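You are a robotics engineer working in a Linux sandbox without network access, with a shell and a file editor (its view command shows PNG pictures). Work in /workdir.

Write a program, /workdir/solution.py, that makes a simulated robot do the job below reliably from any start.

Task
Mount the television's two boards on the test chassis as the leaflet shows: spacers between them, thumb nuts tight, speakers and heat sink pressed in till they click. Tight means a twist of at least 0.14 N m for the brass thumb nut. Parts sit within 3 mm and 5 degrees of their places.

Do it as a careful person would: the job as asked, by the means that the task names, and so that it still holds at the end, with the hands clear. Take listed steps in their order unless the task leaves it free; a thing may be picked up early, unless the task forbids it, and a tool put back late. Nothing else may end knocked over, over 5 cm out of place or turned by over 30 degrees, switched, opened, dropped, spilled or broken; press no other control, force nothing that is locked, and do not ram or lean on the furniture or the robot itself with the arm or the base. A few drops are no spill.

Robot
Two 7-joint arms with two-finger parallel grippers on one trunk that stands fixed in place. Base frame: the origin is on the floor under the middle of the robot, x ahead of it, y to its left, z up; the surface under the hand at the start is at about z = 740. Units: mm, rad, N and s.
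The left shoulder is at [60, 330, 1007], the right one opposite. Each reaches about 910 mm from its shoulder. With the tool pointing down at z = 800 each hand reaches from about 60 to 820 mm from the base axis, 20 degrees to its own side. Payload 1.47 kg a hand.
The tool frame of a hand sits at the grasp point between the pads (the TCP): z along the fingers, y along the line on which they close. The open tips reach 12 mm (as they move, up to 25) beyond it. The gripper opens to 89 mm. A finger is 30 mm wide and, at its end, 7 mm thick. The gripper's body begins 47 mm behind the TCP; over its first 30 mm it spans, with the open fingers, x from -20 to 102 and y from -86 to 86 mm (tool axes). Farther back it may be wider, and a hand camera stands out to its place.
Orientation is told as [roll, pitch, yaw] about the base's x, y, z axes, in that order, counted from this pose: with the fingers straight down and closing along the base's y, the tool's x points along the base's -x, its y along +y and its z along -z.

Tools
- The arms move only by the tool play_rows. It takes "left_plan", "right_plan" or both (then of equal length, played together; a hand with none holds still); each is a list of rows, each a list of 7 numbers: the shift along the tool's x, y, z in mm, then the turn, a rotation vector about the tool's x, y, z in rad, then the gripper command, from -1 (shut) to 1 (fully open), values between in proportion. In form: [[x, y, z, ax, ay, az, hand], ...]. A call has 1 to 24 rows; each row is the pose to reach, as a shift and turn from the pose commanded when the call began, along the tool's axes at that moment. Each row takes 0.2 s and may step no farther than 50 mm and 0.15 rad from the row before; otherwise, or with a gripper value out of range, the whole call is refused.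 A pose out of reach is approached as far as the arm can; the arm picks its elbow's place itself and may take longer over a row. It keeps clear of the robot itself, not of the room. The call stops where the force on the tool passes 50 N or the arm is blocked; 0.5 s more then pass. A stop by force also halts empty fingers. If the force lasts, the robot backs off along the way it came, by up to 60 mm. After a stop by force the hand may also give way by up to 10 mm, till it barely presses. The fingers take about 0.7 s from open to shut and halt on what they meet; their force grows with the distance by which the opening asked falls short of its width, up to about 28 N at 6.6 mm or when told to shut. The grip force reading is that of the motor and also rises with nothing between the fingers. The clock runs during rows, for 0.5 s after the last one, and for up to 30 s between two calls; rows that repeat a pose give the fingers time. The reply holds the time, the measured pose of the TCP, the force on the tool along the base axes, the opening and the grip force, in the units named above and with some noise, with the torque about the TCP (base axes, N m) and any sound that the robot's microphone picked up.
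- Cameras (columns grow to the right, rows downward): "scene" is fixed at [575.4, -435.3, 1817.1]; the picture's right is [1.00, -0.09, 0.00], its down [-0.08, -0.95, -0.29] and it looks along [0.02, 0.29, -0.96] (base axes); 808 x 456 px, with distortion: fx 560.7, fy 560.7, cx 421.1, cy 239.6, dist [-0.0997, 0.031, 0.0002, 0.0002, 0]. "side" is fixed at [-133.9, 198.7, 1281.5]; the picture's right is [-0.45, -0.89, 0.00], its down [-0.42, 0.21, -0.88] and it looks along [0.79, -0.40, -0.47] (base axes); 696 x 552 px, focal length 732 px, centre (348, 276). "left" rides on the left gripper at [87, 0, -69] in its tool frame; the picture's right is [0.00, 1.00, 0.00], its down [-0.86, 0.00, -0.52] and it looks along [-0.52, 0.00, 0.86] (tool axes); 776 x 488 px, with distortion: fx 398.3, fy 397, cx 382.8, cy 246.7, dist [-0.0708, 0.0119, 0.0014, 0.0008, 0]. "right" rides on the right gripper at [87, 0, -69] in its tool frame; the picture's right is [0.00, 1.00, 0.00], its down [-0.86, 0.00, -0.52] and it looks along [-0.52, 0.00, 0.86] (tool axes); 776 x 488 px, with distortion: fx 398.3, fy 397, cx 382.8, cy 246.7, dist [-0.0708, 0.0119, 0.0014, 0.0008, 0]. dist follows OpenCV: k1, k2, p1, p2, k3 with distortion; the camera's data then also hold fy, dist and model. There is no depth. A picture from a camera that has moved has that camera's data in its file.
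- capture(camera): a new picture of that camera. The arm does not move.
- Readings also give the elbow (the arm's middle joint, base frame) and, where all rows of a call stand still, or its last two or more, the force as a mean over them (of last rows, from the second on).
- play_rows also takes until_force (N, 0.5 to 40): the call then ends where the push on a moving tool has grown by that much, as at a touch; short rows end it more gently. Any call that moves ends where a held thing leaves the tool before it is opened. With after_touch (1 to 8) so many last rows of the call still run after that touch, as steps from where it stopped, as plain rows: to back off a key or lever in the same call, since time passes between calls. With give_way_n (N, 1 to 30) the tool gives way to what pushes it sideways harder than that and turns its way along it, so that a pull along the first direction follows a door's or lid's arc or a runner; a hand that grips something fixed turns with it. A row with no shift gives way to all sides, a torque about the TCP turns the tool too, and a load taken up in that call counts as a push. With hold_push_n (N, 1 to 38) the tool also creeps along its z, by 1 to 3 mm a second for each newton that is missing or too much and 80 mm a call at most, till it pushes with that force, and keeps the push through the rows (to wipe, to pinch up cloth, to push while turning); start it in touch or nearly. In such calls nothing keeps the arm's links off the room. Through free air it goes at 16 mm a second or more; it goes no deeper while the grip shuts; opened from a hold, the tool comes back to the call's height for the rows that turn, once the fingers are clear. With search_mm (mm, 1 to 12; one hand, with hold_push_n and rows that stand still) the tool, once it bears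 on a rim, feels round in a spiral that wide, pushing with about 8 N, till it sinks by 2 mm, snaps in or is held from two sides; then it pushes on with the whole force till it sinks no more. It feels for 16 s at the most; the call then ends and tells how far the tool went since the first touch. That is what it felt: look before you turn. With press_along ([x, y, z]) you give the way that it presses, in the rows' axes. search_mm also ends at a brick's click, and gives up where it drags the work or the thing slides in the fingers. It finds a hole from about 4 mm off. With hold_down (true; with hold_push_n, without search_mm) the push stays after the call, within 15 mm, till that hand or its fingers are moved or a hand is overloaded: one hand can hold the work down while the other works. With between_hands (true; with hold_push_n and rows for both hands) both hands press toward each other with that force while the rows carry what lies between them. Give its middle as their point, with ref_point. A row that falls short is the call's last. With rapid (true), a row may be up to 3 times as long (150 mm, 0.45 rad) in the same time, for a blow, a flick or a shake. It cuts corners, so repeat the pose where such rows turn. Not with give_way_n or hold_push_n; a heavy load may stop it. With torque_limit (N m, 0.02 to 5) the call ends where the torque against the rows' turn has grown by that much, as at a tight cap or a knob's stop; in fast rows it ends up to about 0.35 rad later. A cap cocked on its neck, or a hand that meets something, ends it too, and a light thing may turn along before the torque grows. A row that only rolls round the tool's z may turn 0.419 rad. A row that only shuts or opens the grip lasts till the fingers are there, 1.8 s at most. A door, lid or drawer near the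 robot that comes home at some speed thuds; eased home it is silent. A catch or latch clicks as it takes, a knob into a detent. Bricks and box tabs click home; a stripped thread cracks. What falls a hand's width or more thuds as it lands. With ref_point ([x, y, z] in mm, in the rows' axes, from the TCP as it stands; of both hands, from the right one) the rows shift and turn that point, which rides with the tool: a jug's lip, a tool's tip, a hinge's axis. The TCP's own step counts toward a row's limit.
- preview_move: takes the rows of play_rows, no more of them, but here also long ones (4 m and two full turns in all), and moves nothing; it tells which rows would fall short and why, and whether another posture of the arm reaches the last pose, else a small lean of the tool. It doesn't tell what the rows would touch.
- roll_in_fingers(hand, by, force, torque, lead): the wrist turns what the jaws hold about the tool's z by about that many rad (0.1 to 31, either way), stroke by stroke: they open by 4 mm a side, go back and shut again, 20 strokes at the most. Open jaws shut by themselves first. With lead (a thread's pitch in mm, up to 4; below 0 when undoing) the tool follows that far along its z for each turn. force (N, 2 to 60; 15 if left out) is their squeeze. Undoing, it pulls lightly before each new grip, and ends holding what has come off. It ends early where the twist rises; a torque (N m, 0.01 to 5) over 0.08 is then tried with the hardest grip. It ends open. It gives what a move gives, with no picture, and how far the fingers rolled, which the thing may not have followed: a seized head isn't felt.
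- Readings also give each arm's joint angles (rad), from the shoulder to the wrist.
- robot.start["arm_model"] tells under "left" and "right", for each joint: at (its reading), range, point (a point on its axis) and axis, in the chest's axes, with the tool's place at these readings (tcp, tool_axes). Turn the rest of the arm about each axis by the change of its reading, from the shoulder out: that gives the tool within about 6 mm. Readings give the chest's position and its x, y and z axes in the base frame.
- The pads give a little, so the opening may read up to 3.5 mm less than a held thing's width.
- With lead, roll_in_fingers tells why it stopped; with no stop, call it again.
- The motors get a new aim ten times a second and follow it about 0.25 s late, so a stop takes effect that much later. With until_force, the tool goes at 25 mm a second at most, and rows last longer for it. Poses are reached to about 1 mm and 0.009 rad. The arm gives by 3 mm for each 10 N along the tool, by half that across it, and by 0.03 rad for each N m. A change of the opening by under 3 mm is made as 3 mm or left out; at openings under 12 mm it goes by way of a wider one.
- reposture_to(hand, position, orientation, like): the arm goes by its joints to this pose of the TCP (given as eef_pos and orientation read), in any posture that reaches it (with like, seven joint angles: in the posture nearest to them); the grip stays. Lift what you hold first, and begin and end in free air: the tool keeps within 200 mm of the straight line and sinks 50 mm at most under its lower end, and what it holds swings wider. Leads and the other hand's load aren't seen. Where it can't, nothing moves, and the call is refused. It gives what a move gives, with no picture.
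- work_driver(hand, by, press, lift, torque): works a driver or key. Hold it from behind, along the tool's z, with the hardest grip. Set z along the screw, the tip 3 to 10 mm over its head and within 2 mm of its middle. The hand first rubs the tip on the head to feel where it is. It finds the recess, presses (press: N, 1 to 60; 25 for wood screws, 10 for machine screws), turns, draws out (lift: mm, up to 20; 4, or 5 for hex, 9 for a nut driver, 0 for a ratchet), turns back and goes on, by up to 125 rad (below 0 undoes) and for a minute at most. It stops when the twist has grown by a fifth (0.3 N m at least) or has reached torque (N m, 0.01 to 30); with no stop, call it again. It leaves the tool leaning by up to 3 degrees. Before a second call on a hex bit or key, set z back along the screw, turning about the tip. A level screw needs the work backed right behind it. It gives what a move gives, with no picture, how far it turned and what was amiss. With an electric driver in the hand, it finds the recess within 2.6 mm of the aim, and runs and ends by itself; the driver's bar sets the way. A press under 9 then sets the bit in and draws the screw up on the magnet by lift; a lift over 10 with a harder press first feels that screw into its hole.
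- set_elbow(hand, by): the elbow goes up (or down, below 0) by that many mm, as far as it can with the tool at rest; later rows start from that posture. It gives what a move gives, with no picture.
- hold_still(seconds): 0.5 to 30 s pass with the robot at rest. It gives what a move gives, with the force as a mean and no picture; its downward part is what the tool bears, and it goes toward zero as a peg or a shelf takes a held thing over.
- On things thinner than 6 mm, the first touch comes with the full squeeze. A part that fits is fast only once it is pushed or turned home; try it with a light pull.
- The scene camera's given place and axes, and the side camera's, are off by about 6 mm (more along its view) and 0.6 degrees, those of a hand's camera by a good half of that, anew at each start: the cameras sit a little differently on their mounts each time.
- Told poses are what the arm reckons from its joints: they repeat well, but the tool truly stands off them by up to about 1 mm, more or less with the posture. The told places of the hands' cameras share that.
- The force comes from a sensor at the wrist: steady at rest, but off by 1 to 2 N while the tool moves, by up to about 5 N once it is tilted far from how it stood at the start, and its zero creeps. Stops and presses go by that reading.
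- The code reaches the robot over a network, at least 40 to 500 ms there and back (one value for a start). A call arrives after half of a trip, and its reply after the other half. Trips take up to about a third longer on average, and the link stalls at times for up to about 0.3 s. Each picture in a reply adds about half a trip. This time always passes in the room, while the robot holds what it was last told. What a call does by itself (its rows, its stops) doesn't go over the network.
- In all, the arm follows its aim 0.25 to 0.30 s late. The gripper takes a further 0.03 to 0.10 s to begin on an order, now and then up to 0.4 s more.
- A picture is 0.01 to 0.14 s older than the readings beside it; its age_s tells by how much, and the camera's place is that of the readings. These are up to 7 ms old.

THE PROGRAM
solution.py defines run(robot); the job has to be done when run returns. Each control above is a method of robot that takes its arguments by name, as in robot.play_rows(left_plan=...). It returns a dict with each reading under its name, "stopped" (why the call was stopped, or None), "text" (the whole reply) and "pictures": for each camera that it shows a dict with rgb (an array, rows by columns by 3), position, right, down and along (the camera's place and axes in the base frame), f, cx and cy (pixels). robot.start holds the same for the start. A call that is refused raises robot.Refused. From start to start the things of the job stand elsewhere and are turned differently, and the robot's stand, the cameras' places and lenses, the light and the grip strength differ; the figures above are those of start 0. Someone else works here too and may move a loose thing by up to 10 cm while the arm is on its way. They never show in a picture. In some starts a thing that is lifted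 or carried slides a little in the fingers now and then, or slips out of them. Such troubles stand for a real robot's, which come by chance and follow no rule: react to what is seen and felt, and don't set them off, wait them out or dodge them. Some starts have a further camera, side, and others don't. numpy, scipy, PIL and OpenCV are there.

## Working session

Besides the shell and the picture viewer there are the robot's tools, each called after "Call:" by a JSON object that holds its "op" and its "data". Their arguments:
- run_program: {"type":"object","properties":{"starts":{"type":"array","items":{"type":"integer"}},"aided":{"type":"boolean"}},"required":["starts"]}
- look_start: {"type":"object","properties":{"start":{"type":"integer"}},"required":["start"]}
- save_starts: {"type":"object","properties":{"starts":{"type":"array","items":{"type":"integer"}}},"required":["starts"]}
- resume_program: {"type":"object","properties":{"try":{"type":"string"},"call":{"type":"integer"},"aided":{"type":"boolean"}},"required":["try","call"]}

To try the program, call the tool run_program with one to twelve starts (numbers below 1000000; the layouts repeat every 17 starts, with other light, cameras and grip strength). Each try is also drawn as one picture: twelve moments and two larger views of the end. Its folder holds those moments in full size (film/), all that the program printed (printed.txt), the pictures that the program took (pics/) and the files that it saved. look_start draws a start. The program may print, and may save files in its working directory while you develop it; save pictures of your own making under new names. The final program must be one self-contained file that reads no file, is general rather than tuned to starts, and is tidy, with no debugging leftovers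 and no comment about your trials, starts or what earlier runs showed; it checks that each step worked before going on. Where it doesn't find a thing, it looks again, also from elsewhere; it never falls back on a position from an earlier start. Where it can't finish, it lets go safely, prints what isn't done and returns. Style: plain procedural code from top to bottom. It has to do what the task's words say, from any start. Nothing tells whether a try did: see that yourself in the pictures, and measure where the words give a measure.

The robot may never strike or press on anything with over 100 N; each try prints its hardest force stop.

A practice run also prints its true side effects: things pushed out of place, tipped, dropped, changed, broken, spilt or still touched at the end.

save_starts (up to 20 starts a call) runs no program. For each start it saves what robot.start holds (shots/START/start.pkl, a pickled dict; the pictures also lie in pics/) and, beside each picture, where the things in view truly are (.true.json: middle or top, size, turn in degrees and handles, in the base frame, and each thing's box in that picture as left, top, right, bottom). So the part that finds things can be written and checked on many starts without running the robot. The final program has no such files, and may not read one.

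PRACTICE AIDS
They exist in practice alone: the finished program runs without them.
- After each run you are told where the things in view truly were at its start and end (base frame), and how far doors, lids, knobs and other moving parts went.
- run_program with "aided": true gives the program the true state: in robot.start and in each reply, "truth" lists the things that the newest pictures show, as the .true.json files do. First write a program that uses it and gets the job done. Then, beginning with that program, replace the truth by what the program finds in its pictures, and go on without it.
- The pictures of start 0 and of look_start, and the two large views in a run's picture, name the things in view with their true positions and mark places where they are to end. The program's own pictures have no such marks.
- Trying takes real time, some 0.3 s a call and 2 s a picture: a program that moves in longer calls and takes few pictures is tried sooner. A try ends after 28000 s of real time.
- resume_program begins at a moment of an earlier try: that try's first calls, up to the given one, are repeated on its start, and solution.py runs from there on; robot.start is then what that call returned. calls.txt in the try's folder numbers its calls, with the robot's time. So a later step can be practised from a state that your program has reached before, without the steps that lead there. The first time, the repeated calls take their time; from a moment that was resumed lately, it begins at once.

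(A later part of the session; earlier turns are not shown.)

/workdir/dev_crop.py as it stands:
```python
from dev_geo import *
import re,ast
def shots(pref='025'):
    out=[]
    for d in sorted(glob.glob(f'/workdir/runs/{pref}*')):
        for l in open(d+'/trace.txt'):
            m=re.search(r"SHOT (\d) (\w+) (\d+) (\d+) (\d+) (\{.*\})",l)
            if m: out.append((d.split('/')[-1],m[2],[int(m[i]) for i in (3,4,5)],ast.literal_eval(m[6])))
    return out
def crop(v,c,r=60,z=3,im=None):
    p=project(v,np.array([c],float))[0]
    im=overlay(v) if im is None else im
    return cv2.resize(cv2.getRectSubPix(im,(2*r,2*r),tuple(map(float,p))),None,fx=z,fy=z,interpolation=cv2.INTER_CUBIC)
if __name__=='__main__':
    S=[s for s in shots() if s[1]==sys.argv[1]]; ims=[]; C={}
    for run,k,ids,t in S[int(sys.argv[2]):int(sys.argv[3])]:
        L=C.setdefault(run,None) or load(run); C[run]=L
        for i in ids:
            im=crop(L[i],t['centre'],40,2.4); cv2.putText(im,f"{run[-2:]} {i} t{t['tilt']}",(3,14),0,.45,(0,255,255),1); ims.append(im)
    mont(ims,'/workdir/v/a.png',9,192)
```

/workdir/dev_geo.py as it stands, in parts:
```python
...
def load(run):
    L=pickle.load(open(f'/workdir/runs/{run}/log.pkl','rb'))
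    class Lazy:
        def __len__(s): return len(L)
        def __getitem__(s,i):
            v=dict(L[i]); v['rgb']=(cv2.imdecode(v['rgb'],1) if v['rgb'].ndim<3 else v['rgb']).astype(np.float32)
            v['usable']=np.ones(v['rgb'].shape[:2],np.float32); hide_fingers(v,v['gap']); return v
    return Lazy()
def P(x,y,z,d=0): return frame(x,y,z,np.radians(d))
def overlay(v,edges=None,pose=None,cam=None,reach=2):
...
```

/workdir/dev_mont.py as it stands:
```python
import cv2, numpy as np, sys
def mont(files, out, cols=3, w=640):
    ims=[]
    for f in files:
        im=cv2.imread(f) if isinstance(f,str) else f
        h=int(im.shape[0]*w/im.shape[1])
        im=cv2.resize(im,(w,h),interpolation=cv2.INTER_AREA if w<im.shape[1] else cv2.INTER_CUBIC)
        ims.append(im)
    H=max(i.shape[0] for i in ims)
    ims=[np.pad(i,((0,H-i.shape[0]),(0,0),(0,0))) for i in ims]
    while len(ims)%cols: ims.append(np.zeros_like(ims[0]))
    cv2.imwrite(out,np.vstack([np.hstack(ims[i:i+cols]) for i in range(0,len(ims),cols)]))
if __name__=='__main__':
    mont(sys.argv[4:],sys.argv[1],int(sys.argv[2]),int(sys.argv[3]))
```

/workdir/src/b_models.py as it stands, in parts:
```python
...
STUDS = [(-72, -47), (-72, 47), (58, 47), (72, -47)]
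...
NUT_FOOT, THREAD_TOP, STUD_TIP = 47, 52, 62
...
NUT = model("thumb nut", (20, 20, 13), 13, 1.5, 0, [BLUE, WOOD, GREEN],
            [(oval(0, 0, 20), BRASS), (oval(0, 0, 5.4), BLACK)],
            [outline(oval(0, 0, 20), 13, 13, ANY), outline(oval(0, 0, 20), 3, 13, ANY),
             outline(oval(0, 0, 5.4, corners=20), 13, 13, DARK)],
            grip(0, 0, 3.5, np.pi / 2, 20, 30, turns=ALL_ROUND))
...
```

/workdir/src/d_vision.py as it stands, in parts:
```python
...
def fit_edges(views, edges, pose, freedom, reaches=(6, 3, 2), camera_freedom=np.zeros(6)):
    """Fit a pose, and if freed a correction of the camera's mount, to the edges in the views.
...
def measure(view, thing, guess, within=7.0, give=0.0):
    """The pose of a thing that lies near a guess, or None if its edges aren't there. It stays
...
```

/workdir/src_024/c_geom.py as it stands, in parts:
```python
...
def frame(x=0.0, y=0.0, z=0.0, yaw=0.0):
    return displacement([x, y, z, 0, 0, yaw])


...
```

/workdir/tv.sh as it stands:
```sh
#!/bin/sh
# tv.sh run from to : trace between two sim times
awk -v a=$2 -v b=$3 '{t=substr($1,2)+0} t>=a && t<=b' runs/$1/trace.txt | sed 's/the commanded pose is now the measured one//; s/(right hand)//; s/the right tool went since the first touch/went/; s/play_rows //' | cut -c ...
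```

View /workdir/v/a.png

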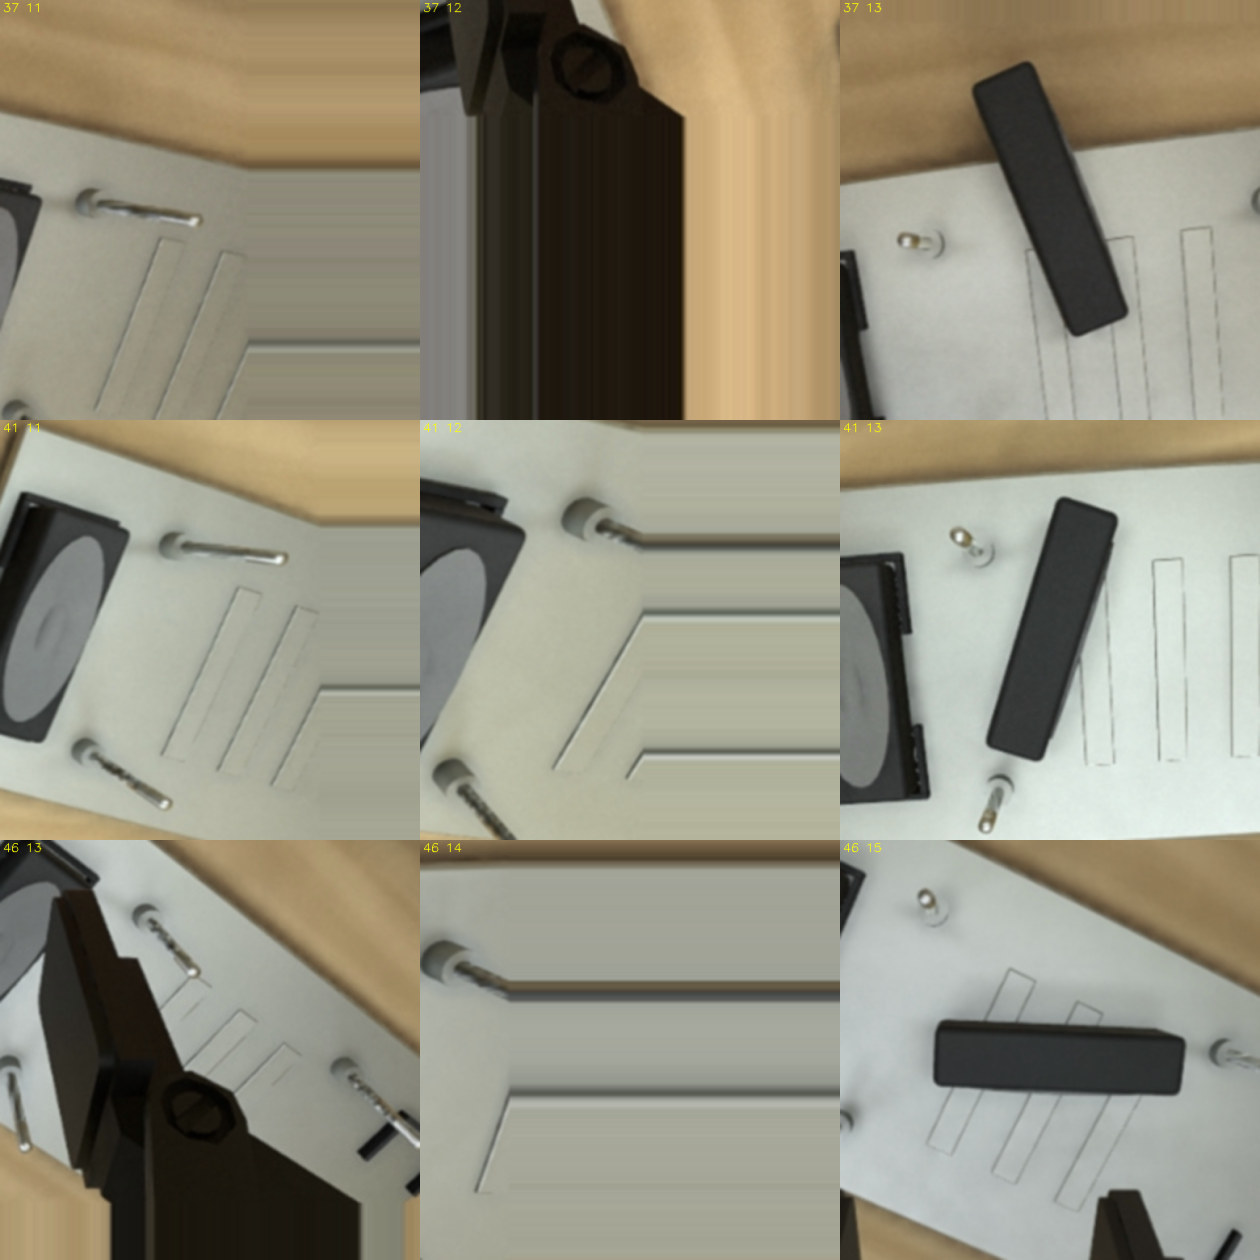

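```bash
cd /workdir && ./tv.sh 026_start35 425 457 260; echo ------; ./tv.sh 026_start50 428 447 260; echo -----; ./tv.sh 026_start35 80 96 260
```

```text
[434.1 687]     fit [view40] share 0.94 n 49/52 [ 0.  -0.2  0. ] [0. 0. 0.]
[434.1 687]   measure view40 spacer <462.7 89.5 748.7 42.1d> -> <463.4 89.8 748.7 42.1d>
[437.7 689]       cmd {'until_force': 6} [463.5, 89.6, 784.1] [0.1, -0.1, -0.1] 24.4 []
[438.8 690]   take_hold  spacer [<402.4 145.6 748.7 0.0d> <402.9 86.4 748.7 -47.8d>] <640.5 -128.0 759.7 -41.1d> -> None
[440.4 691] set_in  chassis [72 -47 19] 62 ...
[445.5 697]       cmd {} [641.1, -128.6, 864.9] [0.1, -0.1, 0.0] 0.0 ['stopped in row 13 : the held thing left the tool; ']
[446.6 698]       cmd {} [640.9, -128.4, 864.7] [0.1, -0.2, 0.2] 24.7 ['heard: thud, thud, thud, thud']
[446.6 703]     fit [view41] share 0.82 n 255/632 [-0.1 -0.2  0. ] [0.  0.  1.1]
[446.6 703]   measure view41 chassis <617.1 -45.2 740.7 -41.1d> -> <618.5 -45.7 740.7 -41.1d>
[446.6 703]     fit [view41] share 0.40 n 21/52 [-0.5 -0.7  0. ] [0. 0. 0.]
[446.6 703]   measure view41 spacer <641.9 -128.4 759.7 -41.1d> -> None
[450.6 713]     fit [view42] share 0.75 n 406/632 [ 0.  -0.1  0. ] [0.  0.  2.6]
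[450.6 713]   measure view42 chassis <617.1 -45.2 740.7 -41.1d> -> <618.6 -45.7 740.7 -41.0d>
[450.6 713]     fit [view42] share 0.58 n 30/52 [-0.   0.1  0. ] [ 0.  0. -0.]
[450.6 713]   measure view42 spacer <642.1 -128.4 759.7 -41.0d> -> <645.0 -127.4 759.7 -41.0d>
[455.3 721]     fit [view43] share 0.79 n 282/632 [-0.1 -0.3  0. ] [0. 0. 2.]
[455.3 721]   measure view43 chassis <617.1 -45.2 740.7 -41.1d> -> <618.4 -45.7 740.7 -41.0d>
[455.3 721]     fit [view43] share 0.67 n 35/52 [0.1 0.8 0. ] [ 0.  0. -0.]
[455.3 721]   measure view43 spacer <641.9 -128.5 759.7 -41.0d> -> <642.4 -124.5 759.7 -41.0d>
[455.3 721]   sits  spacer chassis [72 -47 19] -> False
[455.3 721] take_hold  spacer [<640.5 -128.0 759.7 -41.1d> <640.9 -128.4 748.7 0.0d> <402.4 145.6 748.7 0.0d> <402.9 86.4 748.7 -47.8d>] <640.5 -128.0 759.7 -41.1d> ...
[455.3 721] find_part  spacer [<640.5 -128.0 759.7 -41.1d> <640.9 -128.4 748.7 0.0d> <402.4 145.6 748.7 0.0d> <402.9 86.4 748.7 -47.8d>] ...
------
[434.4 670]     fit [view41] share 1.00 n 52/52 [-0.4  0.1  0. ] [0. 0. 0.]
[434.4 670]   measure view41 spacer <526.7 -24.4 748.2 -39.6d> -> <527.1 -24.5 748.2 -39.6d>
[438.0 673]       cmd {'until_force': 6} [526.9, -24.9, 783.8] [0.8, 0.2, -0.1] 24.7 []
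[439.1 674]   take_hold  spacer [<404.8 9.5 748.2 0.0d> <454.9 -8.1 748.2 -46.1d>] <679.6 -248.5 759.2 -47.4d> -> None
[440.6 675] set_in  chassis [72 -47 19] 62 ...
[445.3 680]       cmd {} [680.6, -248.6, 864.7] [0.3, 0.6, -0.1] 0.0 ['stopped in row 11 : the held thing left the tool; ']
[446.6 685]     fit [view42] share 0.77 n 261/632 [ 0.  -0.4  0. ] [ 0.   0.  -0.2]
[446.6 685]   measure view42 chassis <665.4 -163.6 740.2 -47.4d> -> <665.7 -163.5 740.2 -47.4d>
[446.6 685]     fit [view42] share 0.42 n 22/52 [ 0.3 -0.8  0. ] [ 0.  0. -0.]
[446.6 685]   measure view42 spacer <679.9 -248.3 759.2 -47.4d> -> None
-----
[85.7 117]       cmd {'until_force': 4} [581.6, 84.2, 798.1] [-0.1, 0.0, 0.3] 21.3 ['stopped in row 12 : TOUCH']
[87.2 119]       cmd {} [582.0, 84.4, 798.0] [-2.8, -2.4, 6.9] 21.3 []
[87.2 119]       miss 4 <581.6 84.2 793.1 50.1d> [ 0.4  0.2 -4.9] [-0. -0.  0.] [0.527, 0.883, 0.222, 1.241, -0.201, 1.04, -0.101]
[88.5 121]       cmd {} [582.1, 84.4, 797.9] [-4.1, -4.3, 12.5] 21.3 []
[88.5 121]       miss 3 <581.6 84.2 791.6 50.1d> [ 0.5  0.3 -6.3] [-2.  2.  2.] [0.529, 0.883, 0.222, 1.243, -0.202, 1.038, -0.099]
[90.1 123]       cmd {} [582.1, 84.4, 797.6] [-7.0, -6.6, 18.2] 21.6 []
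[90.1 123]       miss 4 <581.6 84.2 790.1 50.1d> [ 0.5  0.3 -7.5] [-4.  2.  2.] [0.529, 0.883, 0.22, 1.241, -0.202, 1.037, -0.098]
[92.3 126]       cmd {} [583.6, 85.6, 796.8] [-5.7, -4.6, 22.2] 14.8 ['heard: snap']
[92.3 126]       miss 4 <581.6 84.2 788.6 50.1d> [ 2.3  0.6 -8.2] [ 1.  4. -2.] [0.527, 0.892, 0.223, 1.23, -0.201, 1.038, -0.106]
[93.4 128]       cmd {} [581.0, 83.0, 818.2] [0.2, 0.2, -1.3] 21.3 ['stopped in row 3 : the held thing left the tool; ']
[94.8 129]   press_in  speaker+0 chassis [-122 0 9] -> True
[94.8 134]     fit [view10] share 0.95 n 227/430 [0.1 0.2 0. ] [0.  0.  0.4]
[94.8 134]   measure view10 chassis <675.3 5.8 740.7 -39.9d> -> <675.1 5.3 740.7 -39.9d>
[94.8 134]     fit [view10] share 0.98 n 119/124 [-0.   0.4  0. ] [0.  0.  2.2]
[94.8 134]   measure view10 speaker+0 <581.5 83.6 749.7 -39.9d> -> <581.6 83.7 749.7 -39.8d>
[94.8 134]   sits  speaker+0 chassis [-122 0 9] -> True
[94.8 134]   mount  speaker+0 [<484.4 160.3 748.7 -47.8d>] chassis [-122 0 9] 15 10 press_in -> None
[94.8 134] mount  speaker+0 [<484.4 160.3 748.7 -47.8d>] chassis [122 0 9] 15 10 press_in ...
[94.8 134] take_hold  speaker+0 [<484.4 160.3 748.7 -47.8d>] <768.7 -72.9 750.7 -39.9d> ...
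```

```bash
cd /workdir && ./tv.sh 026_start34 615 660 230 | grep -v "fit \|match_dr" | head -30; echo; grep -n "miss\|reach" runs/026_start46/trace.txt | tail -20 | cut -c1-260; cat runs/026_start46/printed.txt; grep -n "passed its" runs/026_start50/trace.txt | cut -c1-400
```

```text
[615.1 902]   take_hold  thumb nut [<423.3 -33.8 748.5 -49.1d>] <579.0 -145.6 792.5 -44.2d> -> None
[616.7 903] set_in  chassis [-72 -47 52] 62 ...
[620.8 909]   inhand thumb nut view59 [ 0.1 -0.7 -0.2] [-0. -0.  0.]
[620.8 911]   measure view59 chassis <663.4 -162.2 740.5 -44.2d> -> <663.5 -161.8 740.5 -44.2d>
[623.6 913] INJECT thumb nut <579.7 -145.3 853.2 45.8d>
[625.8 914] take_hold  thumb nut [<579.1 -145.4 748.5 0.0d> <423.3 -33.8 748.5 -49.1d>] <579.1 -145.3 792.5 -44.2d> ...
[625.8 914] find_part  thumb nut [<579.1 -145.4 748.5 0.0d> <423.3 -33.8 748.5 -49.1d>] ...
[627.7 917]   measure view60 thumb nut <627.5 -124.2 787.5 0.0d> -> <629.2 -128.6 787.5 0.0d>
[629.9 918]       miss 2 <586.1 -143.8 886.4 19.5d> [ 1.2 -1.1 -0.2] [ 3.2  2.  -2.3] [0.044, 0.176, 0.286, 2.283, -0.164, 0.216, 0.122]
[631.0 920]   measure view61 thumb nut <627.2 -121.9 787.5 0.0d> -> None
[631.0 921]   measure view60 thumb nut <658.7 -221.2 787.5 0.0d> -> None
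[631.0 921]   measure view60 thumb nut <599.0 -116.4 787.5 0.0d> -> None
[631.0 921]   measure view60 thumb nut <615.2 -99.7 787.5 0.0d> -> None
[631.0 921]   measure view60 thumb nut <605.7 -159.9 787.5 0.0d> -> None
[631.0 921]   measure view60 thumb nut <630.8 -152.6 787.5 0.0d> -> <631.9 -154.4 787.5 0.0d>
[633.1 923]   measure view62 thumb nut <635.9 -155.7 787.5 0.0d> -> <631.0 -152.2 787.5 0.0d>
[636.3 927]   measure view63 thumb nut <368.0 -20.9 748.5 -49.1d> -> <367.7 -21.0 748.5 -49.1d>
[636.3 927]   find_part  thumb nut [<579.1 -145.4 748.5 0.0d> <423.3 -33.8 748.5 -49.1d>] -> [thumb nut <367.7 -21.0 748.5 -27.7d>]
[636.3 934]   roomiest_grips  thumb nut <367.7 -21.0 748.5 -27.7d> -> [[thumb nut <367.7 -21.0 748.5 -50.6d>] [thumb nut <367.7 -21.0 748.5 18.2d>] [thumb nut <367.7 -21.0 748.5 41.1d>] [thumb nut <367.7 -21.0 748.5 -96.4d>]]
[645.2 940]   measure view64 thumb nut <367.7 -21.0 748.5 -50.6d> -> <367.9 -21.4 748.5 -50.6d>
[645.2 940]   is_on_head view64 <367.9 -21.4 748.5 -50.6d> -> False
[649.2 943]       cmd {'until_force': 6} [368.1, -21.9, 776.7] [-0.7, -0.6, 0.1] 30.3 []
[650.4 944]   take_hold  thumb nut [<579.1 -145.4 748.5 0.0d> <423.3 -33.8 748.5 -49.1d>] <579.1 -145.3 792.5 -44.2d> -> None
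[652.1 945] set_in  chassis [-72 -47 52] 62 ...
[656.5 951]   inhand thumb nut view65 [ 0.2 -0.8 -0.2] [-0.  0.  0.]
[656.5 952]   measure view65 chassis <663.5 -161.8 740.5 -44.2d> -> <663.4 -161.6 740.5 -44.2d>

47:[105.3 142]       miss 3 <479.1 -42.2 791.2 0.7d> [ 0.2  0.3 -5.3] [ 2. -2.  6.] [1.475, 0.611, -0.937, 2.042, 0.677, 0.834, 0.131]
48:[107.0 143]       miss 4 <479.2 -42.4 865.1 0.5d> [-0.8  0.8  5. ] [ 3. -1.  1.] [1.58, 0.492, -1.075, 2.019, 0.543, 0.948, 0.211]
125:[182.0 302]       miss 6 <494.1 46.1 913.4 40.9d> [0.8 1.2 0.4] [-4.3 -5.   1.1] [1.618, 0.375, -0.97, 2.007, 0.496, 0.667, -0.337]
249:[249.5 441]       miss 11 <574.5 53.5 913.4 36.7d> [0.8 0.5 1.3] [-4.8 -0.   2.7] [2.976, -0.688, -2.126, 1.684, -0.791, 0.864, 0.478]
320:[298.6 520]       cmd play_rows {} [701.5, 35.1, 914.2] [-0.1, 0.1, -0.2] 45.1 ['right hand out of reach, approached as far as the arm can: row 11 (row 11: joint 1 at its end (1 is at the shoulder); short by 23.0 mm and 0.035 rad)']
321:[298.6 520]       miss 11 <702.0 57.1 913.4 31.1d> [-11.1  18.6  -4.3] [-9.7  2.  31.4] [3.051, -1.328, -1.583, 1.066, -1.491, 1.408, 0.48]
322:[299.7 522]       cmd play_rows {} [702.3, 36.3, 914.1] [0.1, -0.2, -0.4] 45.1 ['right hand out of reach, approached as far as the arm can: row 1 (row 1: joint 1 at its end (1 is at the shoulder); short by 20.0 mm and 0.035 rad)']
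323:[299.7 522]       miss 1 <702.0 57.1 913.4 31.1d> [-9.8 18.  -3.8] [-9.7  2.  31.4] [3.06, -1.328, -1.585, 1.054, -1.491, 1.408, 0.478]
324:[300.8 523]       cmd play_rows {} [702.0, 37.5, 913.9] [0.3, -0.4, -0.3] 45.1 ['right hand out of reach, approached as far as the arm can: row 1 (row 1: joint 1 at its end (1 is at the shoulder); short by 20.0 mm and 0.035 rad)']
325:[300.8 523]       miss 1 <702.0 57.1 913.4 31.1d> [-9.6 16.8 -3.5] [-9.7  2.  31.4] [3.061, -1.328, -1.585, 1.054, -1.491, 1.408, 0.478]
326:[301.9 523]       cmd play_rows {} [701.4, 38.2, 914.0] [0.2, -0.2, -0.4] 45.1 ['right hand out of reach, approached as far as the arm can: row 1 (row 1: joint 1 at its end (1 is at the shoulder); short by 19.0 mm and 0.035 rad)']
327:[301.9 523]       miss 1 <702.0 57.1 913.4 31.1d> [-9.7 15.9 -3.6] [-7.1  2.  22.8] [3.063, -1.33, -1.585, 1.052, -1.491, 1.408, 0.469]
328:[303.0 524]       cmd play_rows {} [701.6, 36.7, 920.7] [-0.3, -0.3, -0.5] 45.1 ['right hand out of reach, approached as far as the arm can: row 1 (row 1: joint 1 at its end (1 is at the shoulder); short by 7.0 mm and 0.0 rad)']
329:[303.0 524]       miss 2 <701.4 38.2 940.1 29.7d> [-6.3  1.4 18.3] [0. 0. 0.] [3.063, -1.319, -1.58, 1.047, -1.484, 1.417, 0.464]
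330:[304.1 525]       cmd play_rows {} [701.6, 35.7, 925.5] [-0.3, 0.0, -0.4] 45.1 ['right hand out of reach, approached as far as the arm can: row 1 (row 1: joint 1 at its end (1 is at the shoulder); short by 15.0 mm and 0.0 rad)']
331:[304.1 525]       miss 1 <701.4 38.2 940.1 29.7d> [-5.4  2.3 13.6] [ 5.4  2.1 11.4] [3.06, -1.316, -1.574, 1.047, -1.477, 1.421, 0.471]
332:[305.2 526]       cmd play_rows {} [701.4, 36.1, 927.7] [0.0, 0.0, -0.7] 45.1 ['right hand out of reach, approached as far as the arm can: row 1 (row 1: joint 1 at its end (1 is at the shoulder); short by 12.0 mm and 0.017 rad)']
333:[305.2 526]       miss 1 <701.4 38.2 940.1 29.7d> [-4.7  1.8 11.5] [ 5.4  2.1 11.4] [3.061, -1.312, -1.573, 1.044, -1.475, 1.422, 0.469]
334:[306.3 527]       cmd play_rows {} [700.8, 35.8, 929.9] [-0.6, -0.3, 0.2] 45.1 ['right hand out of reach, approached as far as the arm can: row 1 (row 1: joint 1 at its end (1 is at the shoulder); short by 10.0 mm and 0.017 rad)']
335:[306.3 527]       miss 1 <701.4 38.2 940.1 29.7d> [-4.7  1.8  9.2] [-0.6  0.   1.9] [3.063, -1.307, -1.573, 1.04, -1.473, 1.429, 0.461]
Done: find the chassis
Stopped, since the right arm can't reach [702.  57. 913.]. Not done: press the speakers into their clips; set the supply board on the studs; put the spacers on the studs; set the signal board on the spacers; tighten the thumb nuts; press the heat sink onto its chip; slide the chassis back to its place
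The hand isn't parked, since the right arm can't reach [701.  38. 940.]
table 740.08 cpu 108 views 34 real 527 Fri Dec 25 14:31:19 2026
962:[724.8 1036]       cmd play_rows {} [437.7, 284.2, 928.4] [0.2, -1.4, -0.4] 24.7 ['stops so far: 1, the hardest at 50 N', 'stopped in row 6 (right hand): the force on the tool passed its limit at 50 N (the readings are from after the stop); the commanded pose is now the measured one']
```

```bash
cd /workdir && python3 - <<'E'
import re,glob,ast,numpy as np,pickle
np.set_printoptions(precision=2,suppress=True,linewidth=200)
for d in sorted(glob.glob('runs/02[3456]*')):
    q=np.array([ast.literal_eval(l[l.rindex('['):]) for l in open(d+'/trace.txt') if ' miss ' in l])
    n=sum('out of reach' in l for l in open(d+'/trace.txt'))
    if len(q): print(d[5:],len(q),n,q.min(0),q.max(0))
s=pickle.load(open('shots/0/start.pkl','rb')); print(s['arm_model']['right']['range'])
E
head -c 600 runs/026_start46/calls.txt
```

```text
024_start17 26 0 [ 0.04 -0.89 -1.13  0.79 -0.4   0.38 -1.17] [1.4  1.23 0.27 2.32 0.68 1.68 1.49]
024_start18 28 0 [-0.3  -0.91 -0.4   0.87 -0.64  0.23 -0.84] [0.76 1.13 0.77 2.46 0.21 1.71 1.75]
024_start19 32 0 [ 0.07 -0.93 -0.41  0.86 -0.33  0.23 -0.47] [0.73 1.1  0.5  2.44 0.09 1.72 1.56]
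024_start20 25 0 [ 0.21  0.12 -0.46  0.9  -0.3   0.2  -0.33] [ 1.07  1.07  0.37  2.2  -0.02  1.25  1.68]
024_start21 29 0 [-0.06 -0.98 -0.45  0.96 -0.38  0.19 -1.03] [0.85 1.03 0.33 2.38 0.21 1.74 1.99]
024_start23 18 0 [ 0.16  0.03 -0.14  0.76 -0.09  0.33 -1.2 ] [0.66 1.18 0.17 2.27 0.45 1.29 0.01]
024_start24 32 0 [-0.26 -0.97 -0.57  0.99 -0.38  0.18 -1.16] [1.09 1.07 0.46 2.37 0.15 1.74 1.75]
024_start25 36 0 [ 0.12  0.16 -0.26  0.81 -0.35  0.22 -0.95] [ 0.89  1.12  0.42  2.15 -0.01  1.3   1.61]
024_start26 31 0 [-0.16 -0.1  -0.23  0.82 -0.36  0.24 -1.3 ] [0.79 1.1  0.28 2.45 0.39 1.3  1.57]
024_start27 26 0 [-0.17 -0.92 -0.44  0.83 -0.33  0.25 -0.94] [0.71 1.2  0.43 2.4  0.16 1.72 1.51]
024_start28 34 0 [-0.14  0.19 -0.27  0.87 -0.35  0.26 -0.83] [0.79 1.1  0.46 2.09 0.23 1.31 2.01]
024_start31 25 0 [-0.03  0.25 -0.19  0.81 -0.29  0.23 -0.52] [0.67 1.15 0.39 2.   0.06 1.22 1.53]
025_start17 17 0 [-0.07 -0.36 -1.97  0.88 -0.5   0.58 -1.17] [ 2.56  1.09 -0.22  2.32  0.66  1.32  0.07]
025_start18 15 0 [-0.99 -0.56  0.24  0.87 -0.63  0.32 -0.76] [0.55 1.13 1.86 2.34 0.75 1.15 0.43]
025_start19 14 0 [ 0.06  0.38  0.19  0.91 -0.7   0.26 -0.45] [ 0.55  1.09  0.67  2.15 -0.07  1.22  0.52]
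025_start20 23 0 [ 0.23  0.51 -0.72  0.87 -0.59 -0.62 -0.87] [ 1.5   1.07  0.54  1.91 -0.06  1.24  0.73]
025_start21 16 0 [ 0.29  0.01  0.03  0.83 -0.31  0.55 -0.24] [0.66 1.03 0.56 2.29 0.   1.33 0.13]
025_start23 12 0 [ 0.2   0.82 -0.14  0.79  0.11  0.8  -0.82] [ 0.66  1.12  0.01  1.2   0.31  1.16 -0.36]
026_start34 37 0 [-2.51 -0.27 -0.29  0.88 -0.4  -1.04 -1.18] [0.63 1.26 2.66 2.6  0.48 1.76 0.9 ]
026_start35 21 0 [-0.74 -1.16 -0.07  0.82 -0.26  0.23 -0.55] [0.53 1.11 0.55 3.04 0.08 1.07 0.08]
026_start37 19 0 [-0.81 -0.65  0.13  0.89 -0.3   0.5  -0.11] [0.69 1.   0.47 2.86 0.14 1.24 0.15]
026_start38 41 0 [-0.07  0.03 -0.45  0.75 -0.16  0.18 -1.07] [0.8  1.14 0.27 2.26 0.21 1.26 1.01]
026_start39 20 0 [ 0.03  0.07 -0.24  0.77 -0.4   0.24 -0.89] [0.56 1.17 0.54 2.27 0.01 1.35 0.94]
026_start41 13 0 [-1.2  -1.2   0.19  0.86 -0.65  0.53 -0.3 ] [0.46 1.05 0.81 3.08 0.42 1.13 0.25]
026_start42 25 0 [ 0.11 -0.83 -0.24  0.85 -0.32  0.23 -1.03] [0.74 1.11 0.41 2.31 0.02 1.65 0.24]
026_start46 13 8 [ 1.48 -1.33 -2.13  1.04 -1.49  0.67 -0.34] [ 3.06  0.61 -0.94  2.04  0.68  1.43  0.48]
026_start48 46 0 [-0.05 -0.82 -0.15  0.79 -0.26  0.24 -0.57] [0.53 1.15 0.56 2.33 0.11 1.62 0.27]
026_start50 34 0 [-0.35 -1.16 -0.47  0.89 -0.22  0.29 -1.05] [0.84 1.07 0.5  3.04 0.47 1.66 0.14]
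[[-3.05433, 3.05433], [-2.02458, 2.05949], [-3.05433, 3.05433], [-0.05236, 3.15905], [-3.05433, 3.05433], [-1.65806, 3.10669], [-3.05433, 3.05433]]
1 2.0 s play_rows
2 7.6 s play_rows
3 8.0 s capture
4 12.5 s play_rows
5 14.4 s play_rows
6 16.1 s play_rows
7 19.2 s play_rows
8 22.0 s play_rows
9 23.9 s play_rows
10 25.4 s play_rows
11 26.5 s play_rows
12 27.6 s play_rows
13 28.0 s capture
14 29.3 s play_rows
15 32.4 s play_rows
16 32.7 s capture
17 36.2 s play_rows
18 36.6 s capture
19 40.2 s play_rows
20 40.5 s capture
21 43.8 s play_rows
22 44.1 s capture
23 46.8 s play_rows
24 47.2 s capture
25 58.7 s play_rows
26 60.2 s play_rows
27 60.6 s capture
28 62.2 s play_rows
29 64.5 s play_rows
30 66.0 s play_rows
31 67.7 s play_rows
32 69.5 
```

```bash
cd /workdir && cat > t.py <<'E'
from dev_crop import *
L=load('026_start50')
ims=[overlay(L[j]) for j in (45,46,47,57)]
mont(ims,'/workdir/v/a.png',2,700)
E
python3 t.py; ./tv.sh 026_start50 455 500 200 | grep -v " miss\|fit " | head -50
```

```text
[455.1 699]   measure view44 chassis <665.4 -163.6 740.2 -47.4d> -> <665.5 -163.2 740.2 -47.3d>
[455.1 699]   measure view44 spacer <679.7 -248.0 759.2 -47.3d> -> <682.3 -244.3 759.2 -47.3d>
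[455.1 699]   sits  spacer chassis [72 -47 19] -> False
[455.1 699] take_hold  spacer [<679.6 -248.5 759.2 -47.4d> <680.6 -248.6 748.2 0.0d> <404.8 9.5 748.2 0.0d> <454.9 -8.1 748.2 -46.1d>] <679.6 -248.5 759.2 -47.4d> ...
[455.1 699] find_part  spacer [<679.6 -248.5 759.2 -47.4d> <680.6 -248.6 748.2 0.0d> <404.8 9.5 748.2 0.0d> <454.9 -8.1 748.2 -46.1d>] ...
[459.6 703]   match_drawing view45 spacer <679.6 -248.5 759.2 -47.4d> 130 -> [[0.6593683 <713.5 -164.9 759.2 -47.4d>] [0.51170427 <619.8 -162.1 759.2 -47.4d>] [0.49072763 <635.7 -173.4 759.2 -47.4d>] 
[459.6 703]   measure view45 spacer <713.5 -164.9 759.2 -47.4d> -> None
[459.6 704]   measure view45 spacer <619.8 -162.1 759.2 -47.4d> -> None
[459.6 704]   measure view45 spacer <635.7 -173.4 759.2 -47.4d> -> None
[459.6 704]   measure view45 spacer <693.3 -140.0 759.2 -47.4d> -> None
[459.6 704]   measure view45 spacer <638.1 -191.5 759.2 -47.4d> -> None
[459.6 704]   measure view45 spacer <663.0 -120.4 759.2 -47.4d> -> None
[461.3 706]   match_drawing view46 spacer <680.6 -248.6 748.2 0.0d> 130 -> [[0.7067297 <714.1 -161.6 748.2 0.0d>] [0.50342184 <615.6 -158.6 748.2 0.0d>] [0.47575623 <634.6 -188.6 748.2 0.0d>] [0.45966
[461.3 706]   measure view46 spacer <713.4 -165.6 759.2 0.0d> -> None
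[461.3 706]   measure view46 spacer <619.5 -162.8 759.2 0.0d> -> None
[461.3 707]   measure view46 spacer <637.6 -191.4 759.2 0.0d> -> None
[461.3 707]   measure view46 spacer <635.7 -173.3 759.2 0.0d> -> None
[461.3 707]   measure view46 spacer <693.4 -139.9 759.2 0.0d> -> None
[461.3 707]   measure view46 spacer <671.9 -193.3 759.2 0.0d> -> None
[464.9 710]   match_drawing view47 spacer <404.8 9.5 748.2 0.0d> 130 -> [[0.65475774 <446.3 -12.5 748.2 0.0d>] [0.6418625 <427.8 -41.0 748.2 0.0d>] [0.641076 <380.3 -16.0 748.2 0.0d>] [0.63651115 <440
[464.9 711]   measure view47 spacer <446.3 -12.5 748.2 0.0d> -> None
[464.9 711]   measure view47 spacer <427.8 -41.0 748.2 0.0d> -> None
[464.9 711]   measure view47 spacer <380.3 -16.0 748.2 0.0d> -> None
[464.9 711]   measure view47 spacer <440.8 -79.0 748.2 0.0d> -> None
[464.9 711]   measure view47 spacer <474.3 -39.5 748.2 0.0d> -> None
[464.9 711]   measure view47 spacer <506.3 -8.5 748.2 0.0d> -> None
[466.9 714]   match_drawing view48 spacer <454.9 -8.1 748.2 -46.1d> 130 -> [[0.6669822 <382.9 -17.0 748.2 -46.1d>] [0.6617222 <430.5 -41.9 748.2 -46.1d>] [0.65846604 <449.1 -13.6 748.2 -46.1d>] [0.625
[466.9 714]   measure view48 spacer <382.9 -17.0 748.2 -46.1d> -> None
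[466.9 714]   measure view48 spacer <430.5 -41.9 748.2 -46.1d> -> None
[466.9 714]   measure view48 spacer <449.1 -13.6 748.2 -46.1d> -> None
[466.9 714]   measure view48 spacer <443.3 -80.3 748.2 -46.1d> -> None
[466.9 714]   measure view48 spacer <479.4 -40.7 748.2 -46.1d> -> None
[466.9 714]   measure view48 spacer <439.0 -101.8 748.2 -46.1d> -> None
[470.2 718]   match_drawing view49 spacer <679.6 -248.5 759.2 -47.4d> 130 -> [[0.6514772 <713.5 -164.9 759.2 -47.4d>] [0.5172851 <619.8 -162.1 759.2 -47.4d>] [0.49272323 <635.7 -173.4 759.2 -47.4d>] [
[470.2 718]   measure view49 spacer <713.5 -164.9 759.2 -47.4d> -> None
[470.2 719]   measure view49 spacer <619.8 -162.1 759.2 -47.4d> -> None
[470.2 719]   measure view49 spacer <635.7 -173.4 759.2 -47.4d> -> None
[470.2 719]   measure view49 spacer <693.3 -140.0 759.2 -47.4d> -> None
[470.2 719]   measure view49 spacer <638.1 -191.5 759.2 -47.4d> -> None
[470.2 719]   measure view49 spacer <663.0 -120.4 759.2 -47.4d> -> None
[470.2 723]   match_drawing view49 spacer~ <679.6 -248.5 759.2 -47.4d> 130 -> [[0.6777343 <688.1 -135.6 759.2 -47.4d>] [0.6487442 <662.7 -257.7 759.2 -137.4d>] [0.64823323 <651.4 -245.4 759.2 -137.4d>
[470.2 723]   measure view49 spacer~ <688.1 -135.6 759.2 -47.4d> -> None
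[470.2 723]   measure view49 spacer~ <661.3 -258.0 749.2 -137.4d> -> None
[470.2 723]   measure view49 spacer~ <649.6 -245.3 749.2 -137.4d> -> None
[470.2 723]   measure view49 spacer~ <642.1 -237.1 749.2 -137.4d> -> None
[474.5 728]   match_drawing view50 spacer <680.6 -248.6 748.2 0.0d> 130 -> [[0.70299655 <714.1 -161.6 748.2 0.0d>] [0.4911882 <616.1 -158.6 748.2 0.0d>] [0.4751012 <634.6 -188.6 748.2 0.0d>] [0.458560
[474.5 728]   measure view50 spacer <713.4 -165.7 759.2 0.0d> -> None
[474.5 728]   measure view50 spacer <620.0 -162.8 759.2 0.0d> -> None
[474.5 728]   measure view50 spacer <637.6 -191.4 759.2 0.0d> -> None
[474.5 728]   measure view50 spacer <693.4 -140.0 759.2 0.0d> -> None
```

View /workdir/v/a.png

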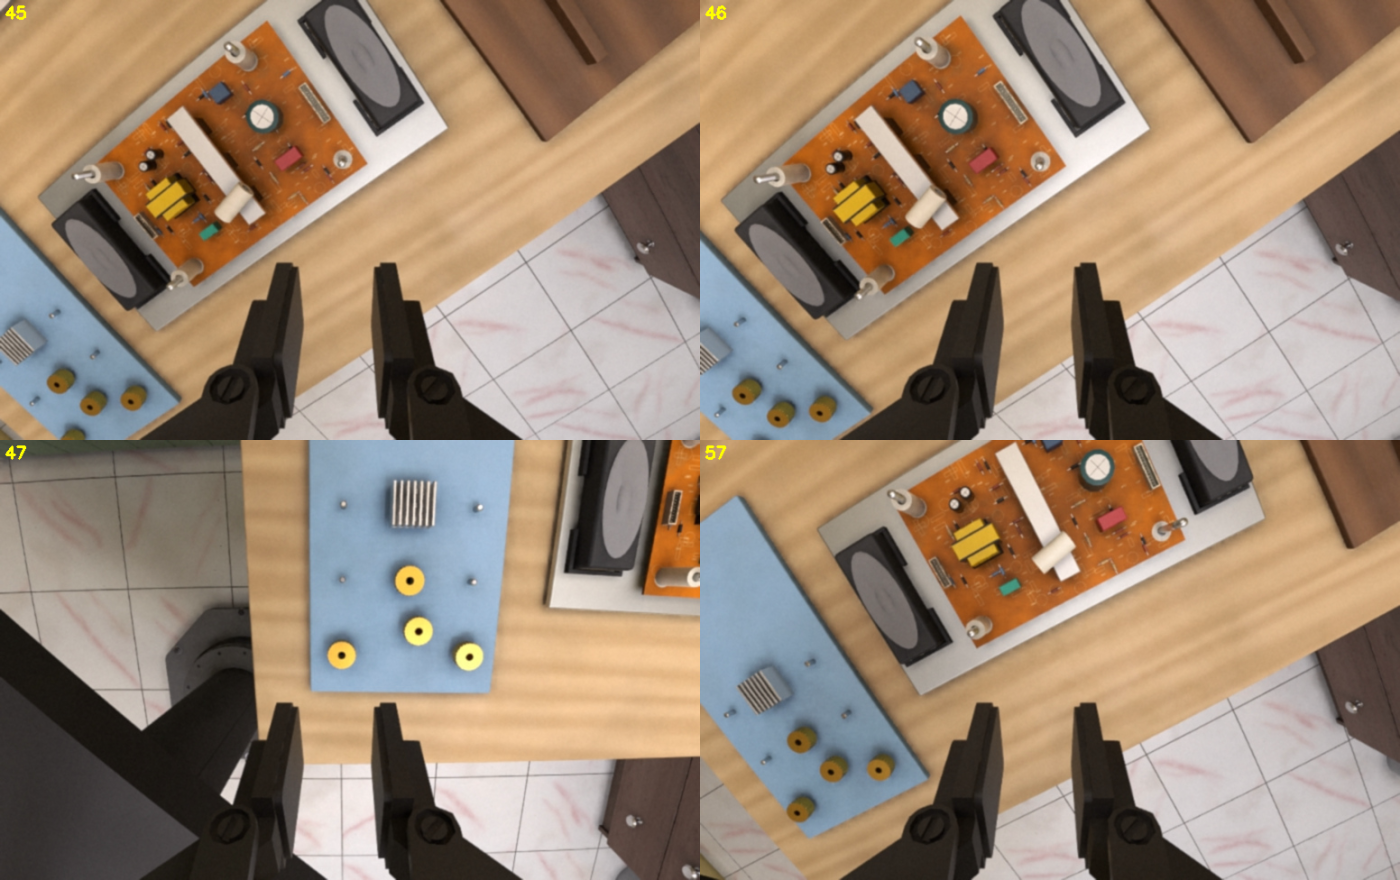

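```bash
cd /workdir && python3 - <<'E'
import re,glob,numpy as np,collections
R=collections.defaultdict(list)
for d in sorted(glob.glob('runs/02[46]*')):
    T=open(d+'/trace.txt').read().split('\n')
    for i,l in enumerate(T):
        m=re.search(r'sits\s+(.*?) (chassis|signal board) \[.*-> True',l)
        if m:
            a=re.findall(r'<([^>]*)d>',T[i-1]); s=re.search(r'share ([\d.]+) n (\d+)',T[i-2])
            p,q=[np.array(x.split(),float) for x in a]
            R[m[1].split('+')[0]].append((float(s[1]),int(s[2]),np.linalg.norm((p-q)[:3])))
for k,v in R.items():
    v=np.array(v); print(k,len(v),'share',np.percentile(v[:,0],[0,5,50]).round(2),'n',np.percentile(v[:,1],[0,5,50]),'off',np.percentile(v[:,2],[50,95,100]).round(2))
E
grep -h "heard" runs/02[46]*/trace.txt | grep -o "heard: [a-z, ]*" | sort | uniq -c
cat > t.py <<'E'
from dev_geo import *
for run,ids,ch in [('026_start34',(60,61,62),P(663.5,-161.8,740.5,-44.2))]:
    L=load(run)
    for i in ids:
        v=L[i]
        for x,y in STUDS:
            g=ch@frame(x,y,THREAD_TOP)
            s=measure(v,NUT,g,within=2.5)
            print(run,i,(x,y),None if s is None else (s[:3,3]-g[:3,3], fit_edges([v],NUT['edges'],s,[2,2,0,0,0,0],(2,))[2:]))
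E
python3 t.py
```

```text
speaker 41 share [0.87 0.88 0.95] n [ 85.  87. 112.] off [0.1  0.14 0.22]
supply board 19 share [0.94 0.95 0.95] n [171.  178.2 181. ] off [0.79 1.25 1.57]
spacer 74 share [0.63 0.67 0.84] n [33.  35.  43.5] off [0.45 0.92 1.2 ]
signal board 17 share [0.93 0.94 0.95] n [108.  109.6 118. ] off [0.85 1.6  1.61]
thumb nut 48 share [0.83 0.89 0.94] n [70.  75.  78.5] off [0.14 0.26 0.3 ]
heat sink 11 share [0.7  0.74 0.83] n [74. 78. 90.] off [0.85 1.22 1.22]
     52 heard: snap
      3 heard: thud
      1 heard: thud, thud, thud, thud
026_start34 60 (-72, -47) (array([-0.45,  0.31,  0.  ]), (0.9761904761904762, 82))
026_start34 60 (-72, 47) None
026_start34 60 (58, 47) None
026_start34 60 (72, -47) None
026_start34 61 (-72, -47) (array([0.01, 0.5 , 0.  ]), (0.9047619047619048, 76))
026_start34 61 (-72, 47) None
026_start34 61 (58, 47) (array([-0.44,  3.78,  0.  ]), (0.5694444444444444, 41))
026_start34 61 (72, -47) None
026_start34 62 (-72, -47) None
026_start34 62 (-72, 47) None
026_start34 62 (58, 47) (array([-0.18,  2.28,  0.  ]), (0.5208333333333334, 25))
026_start34 62 (72, -47) None
```

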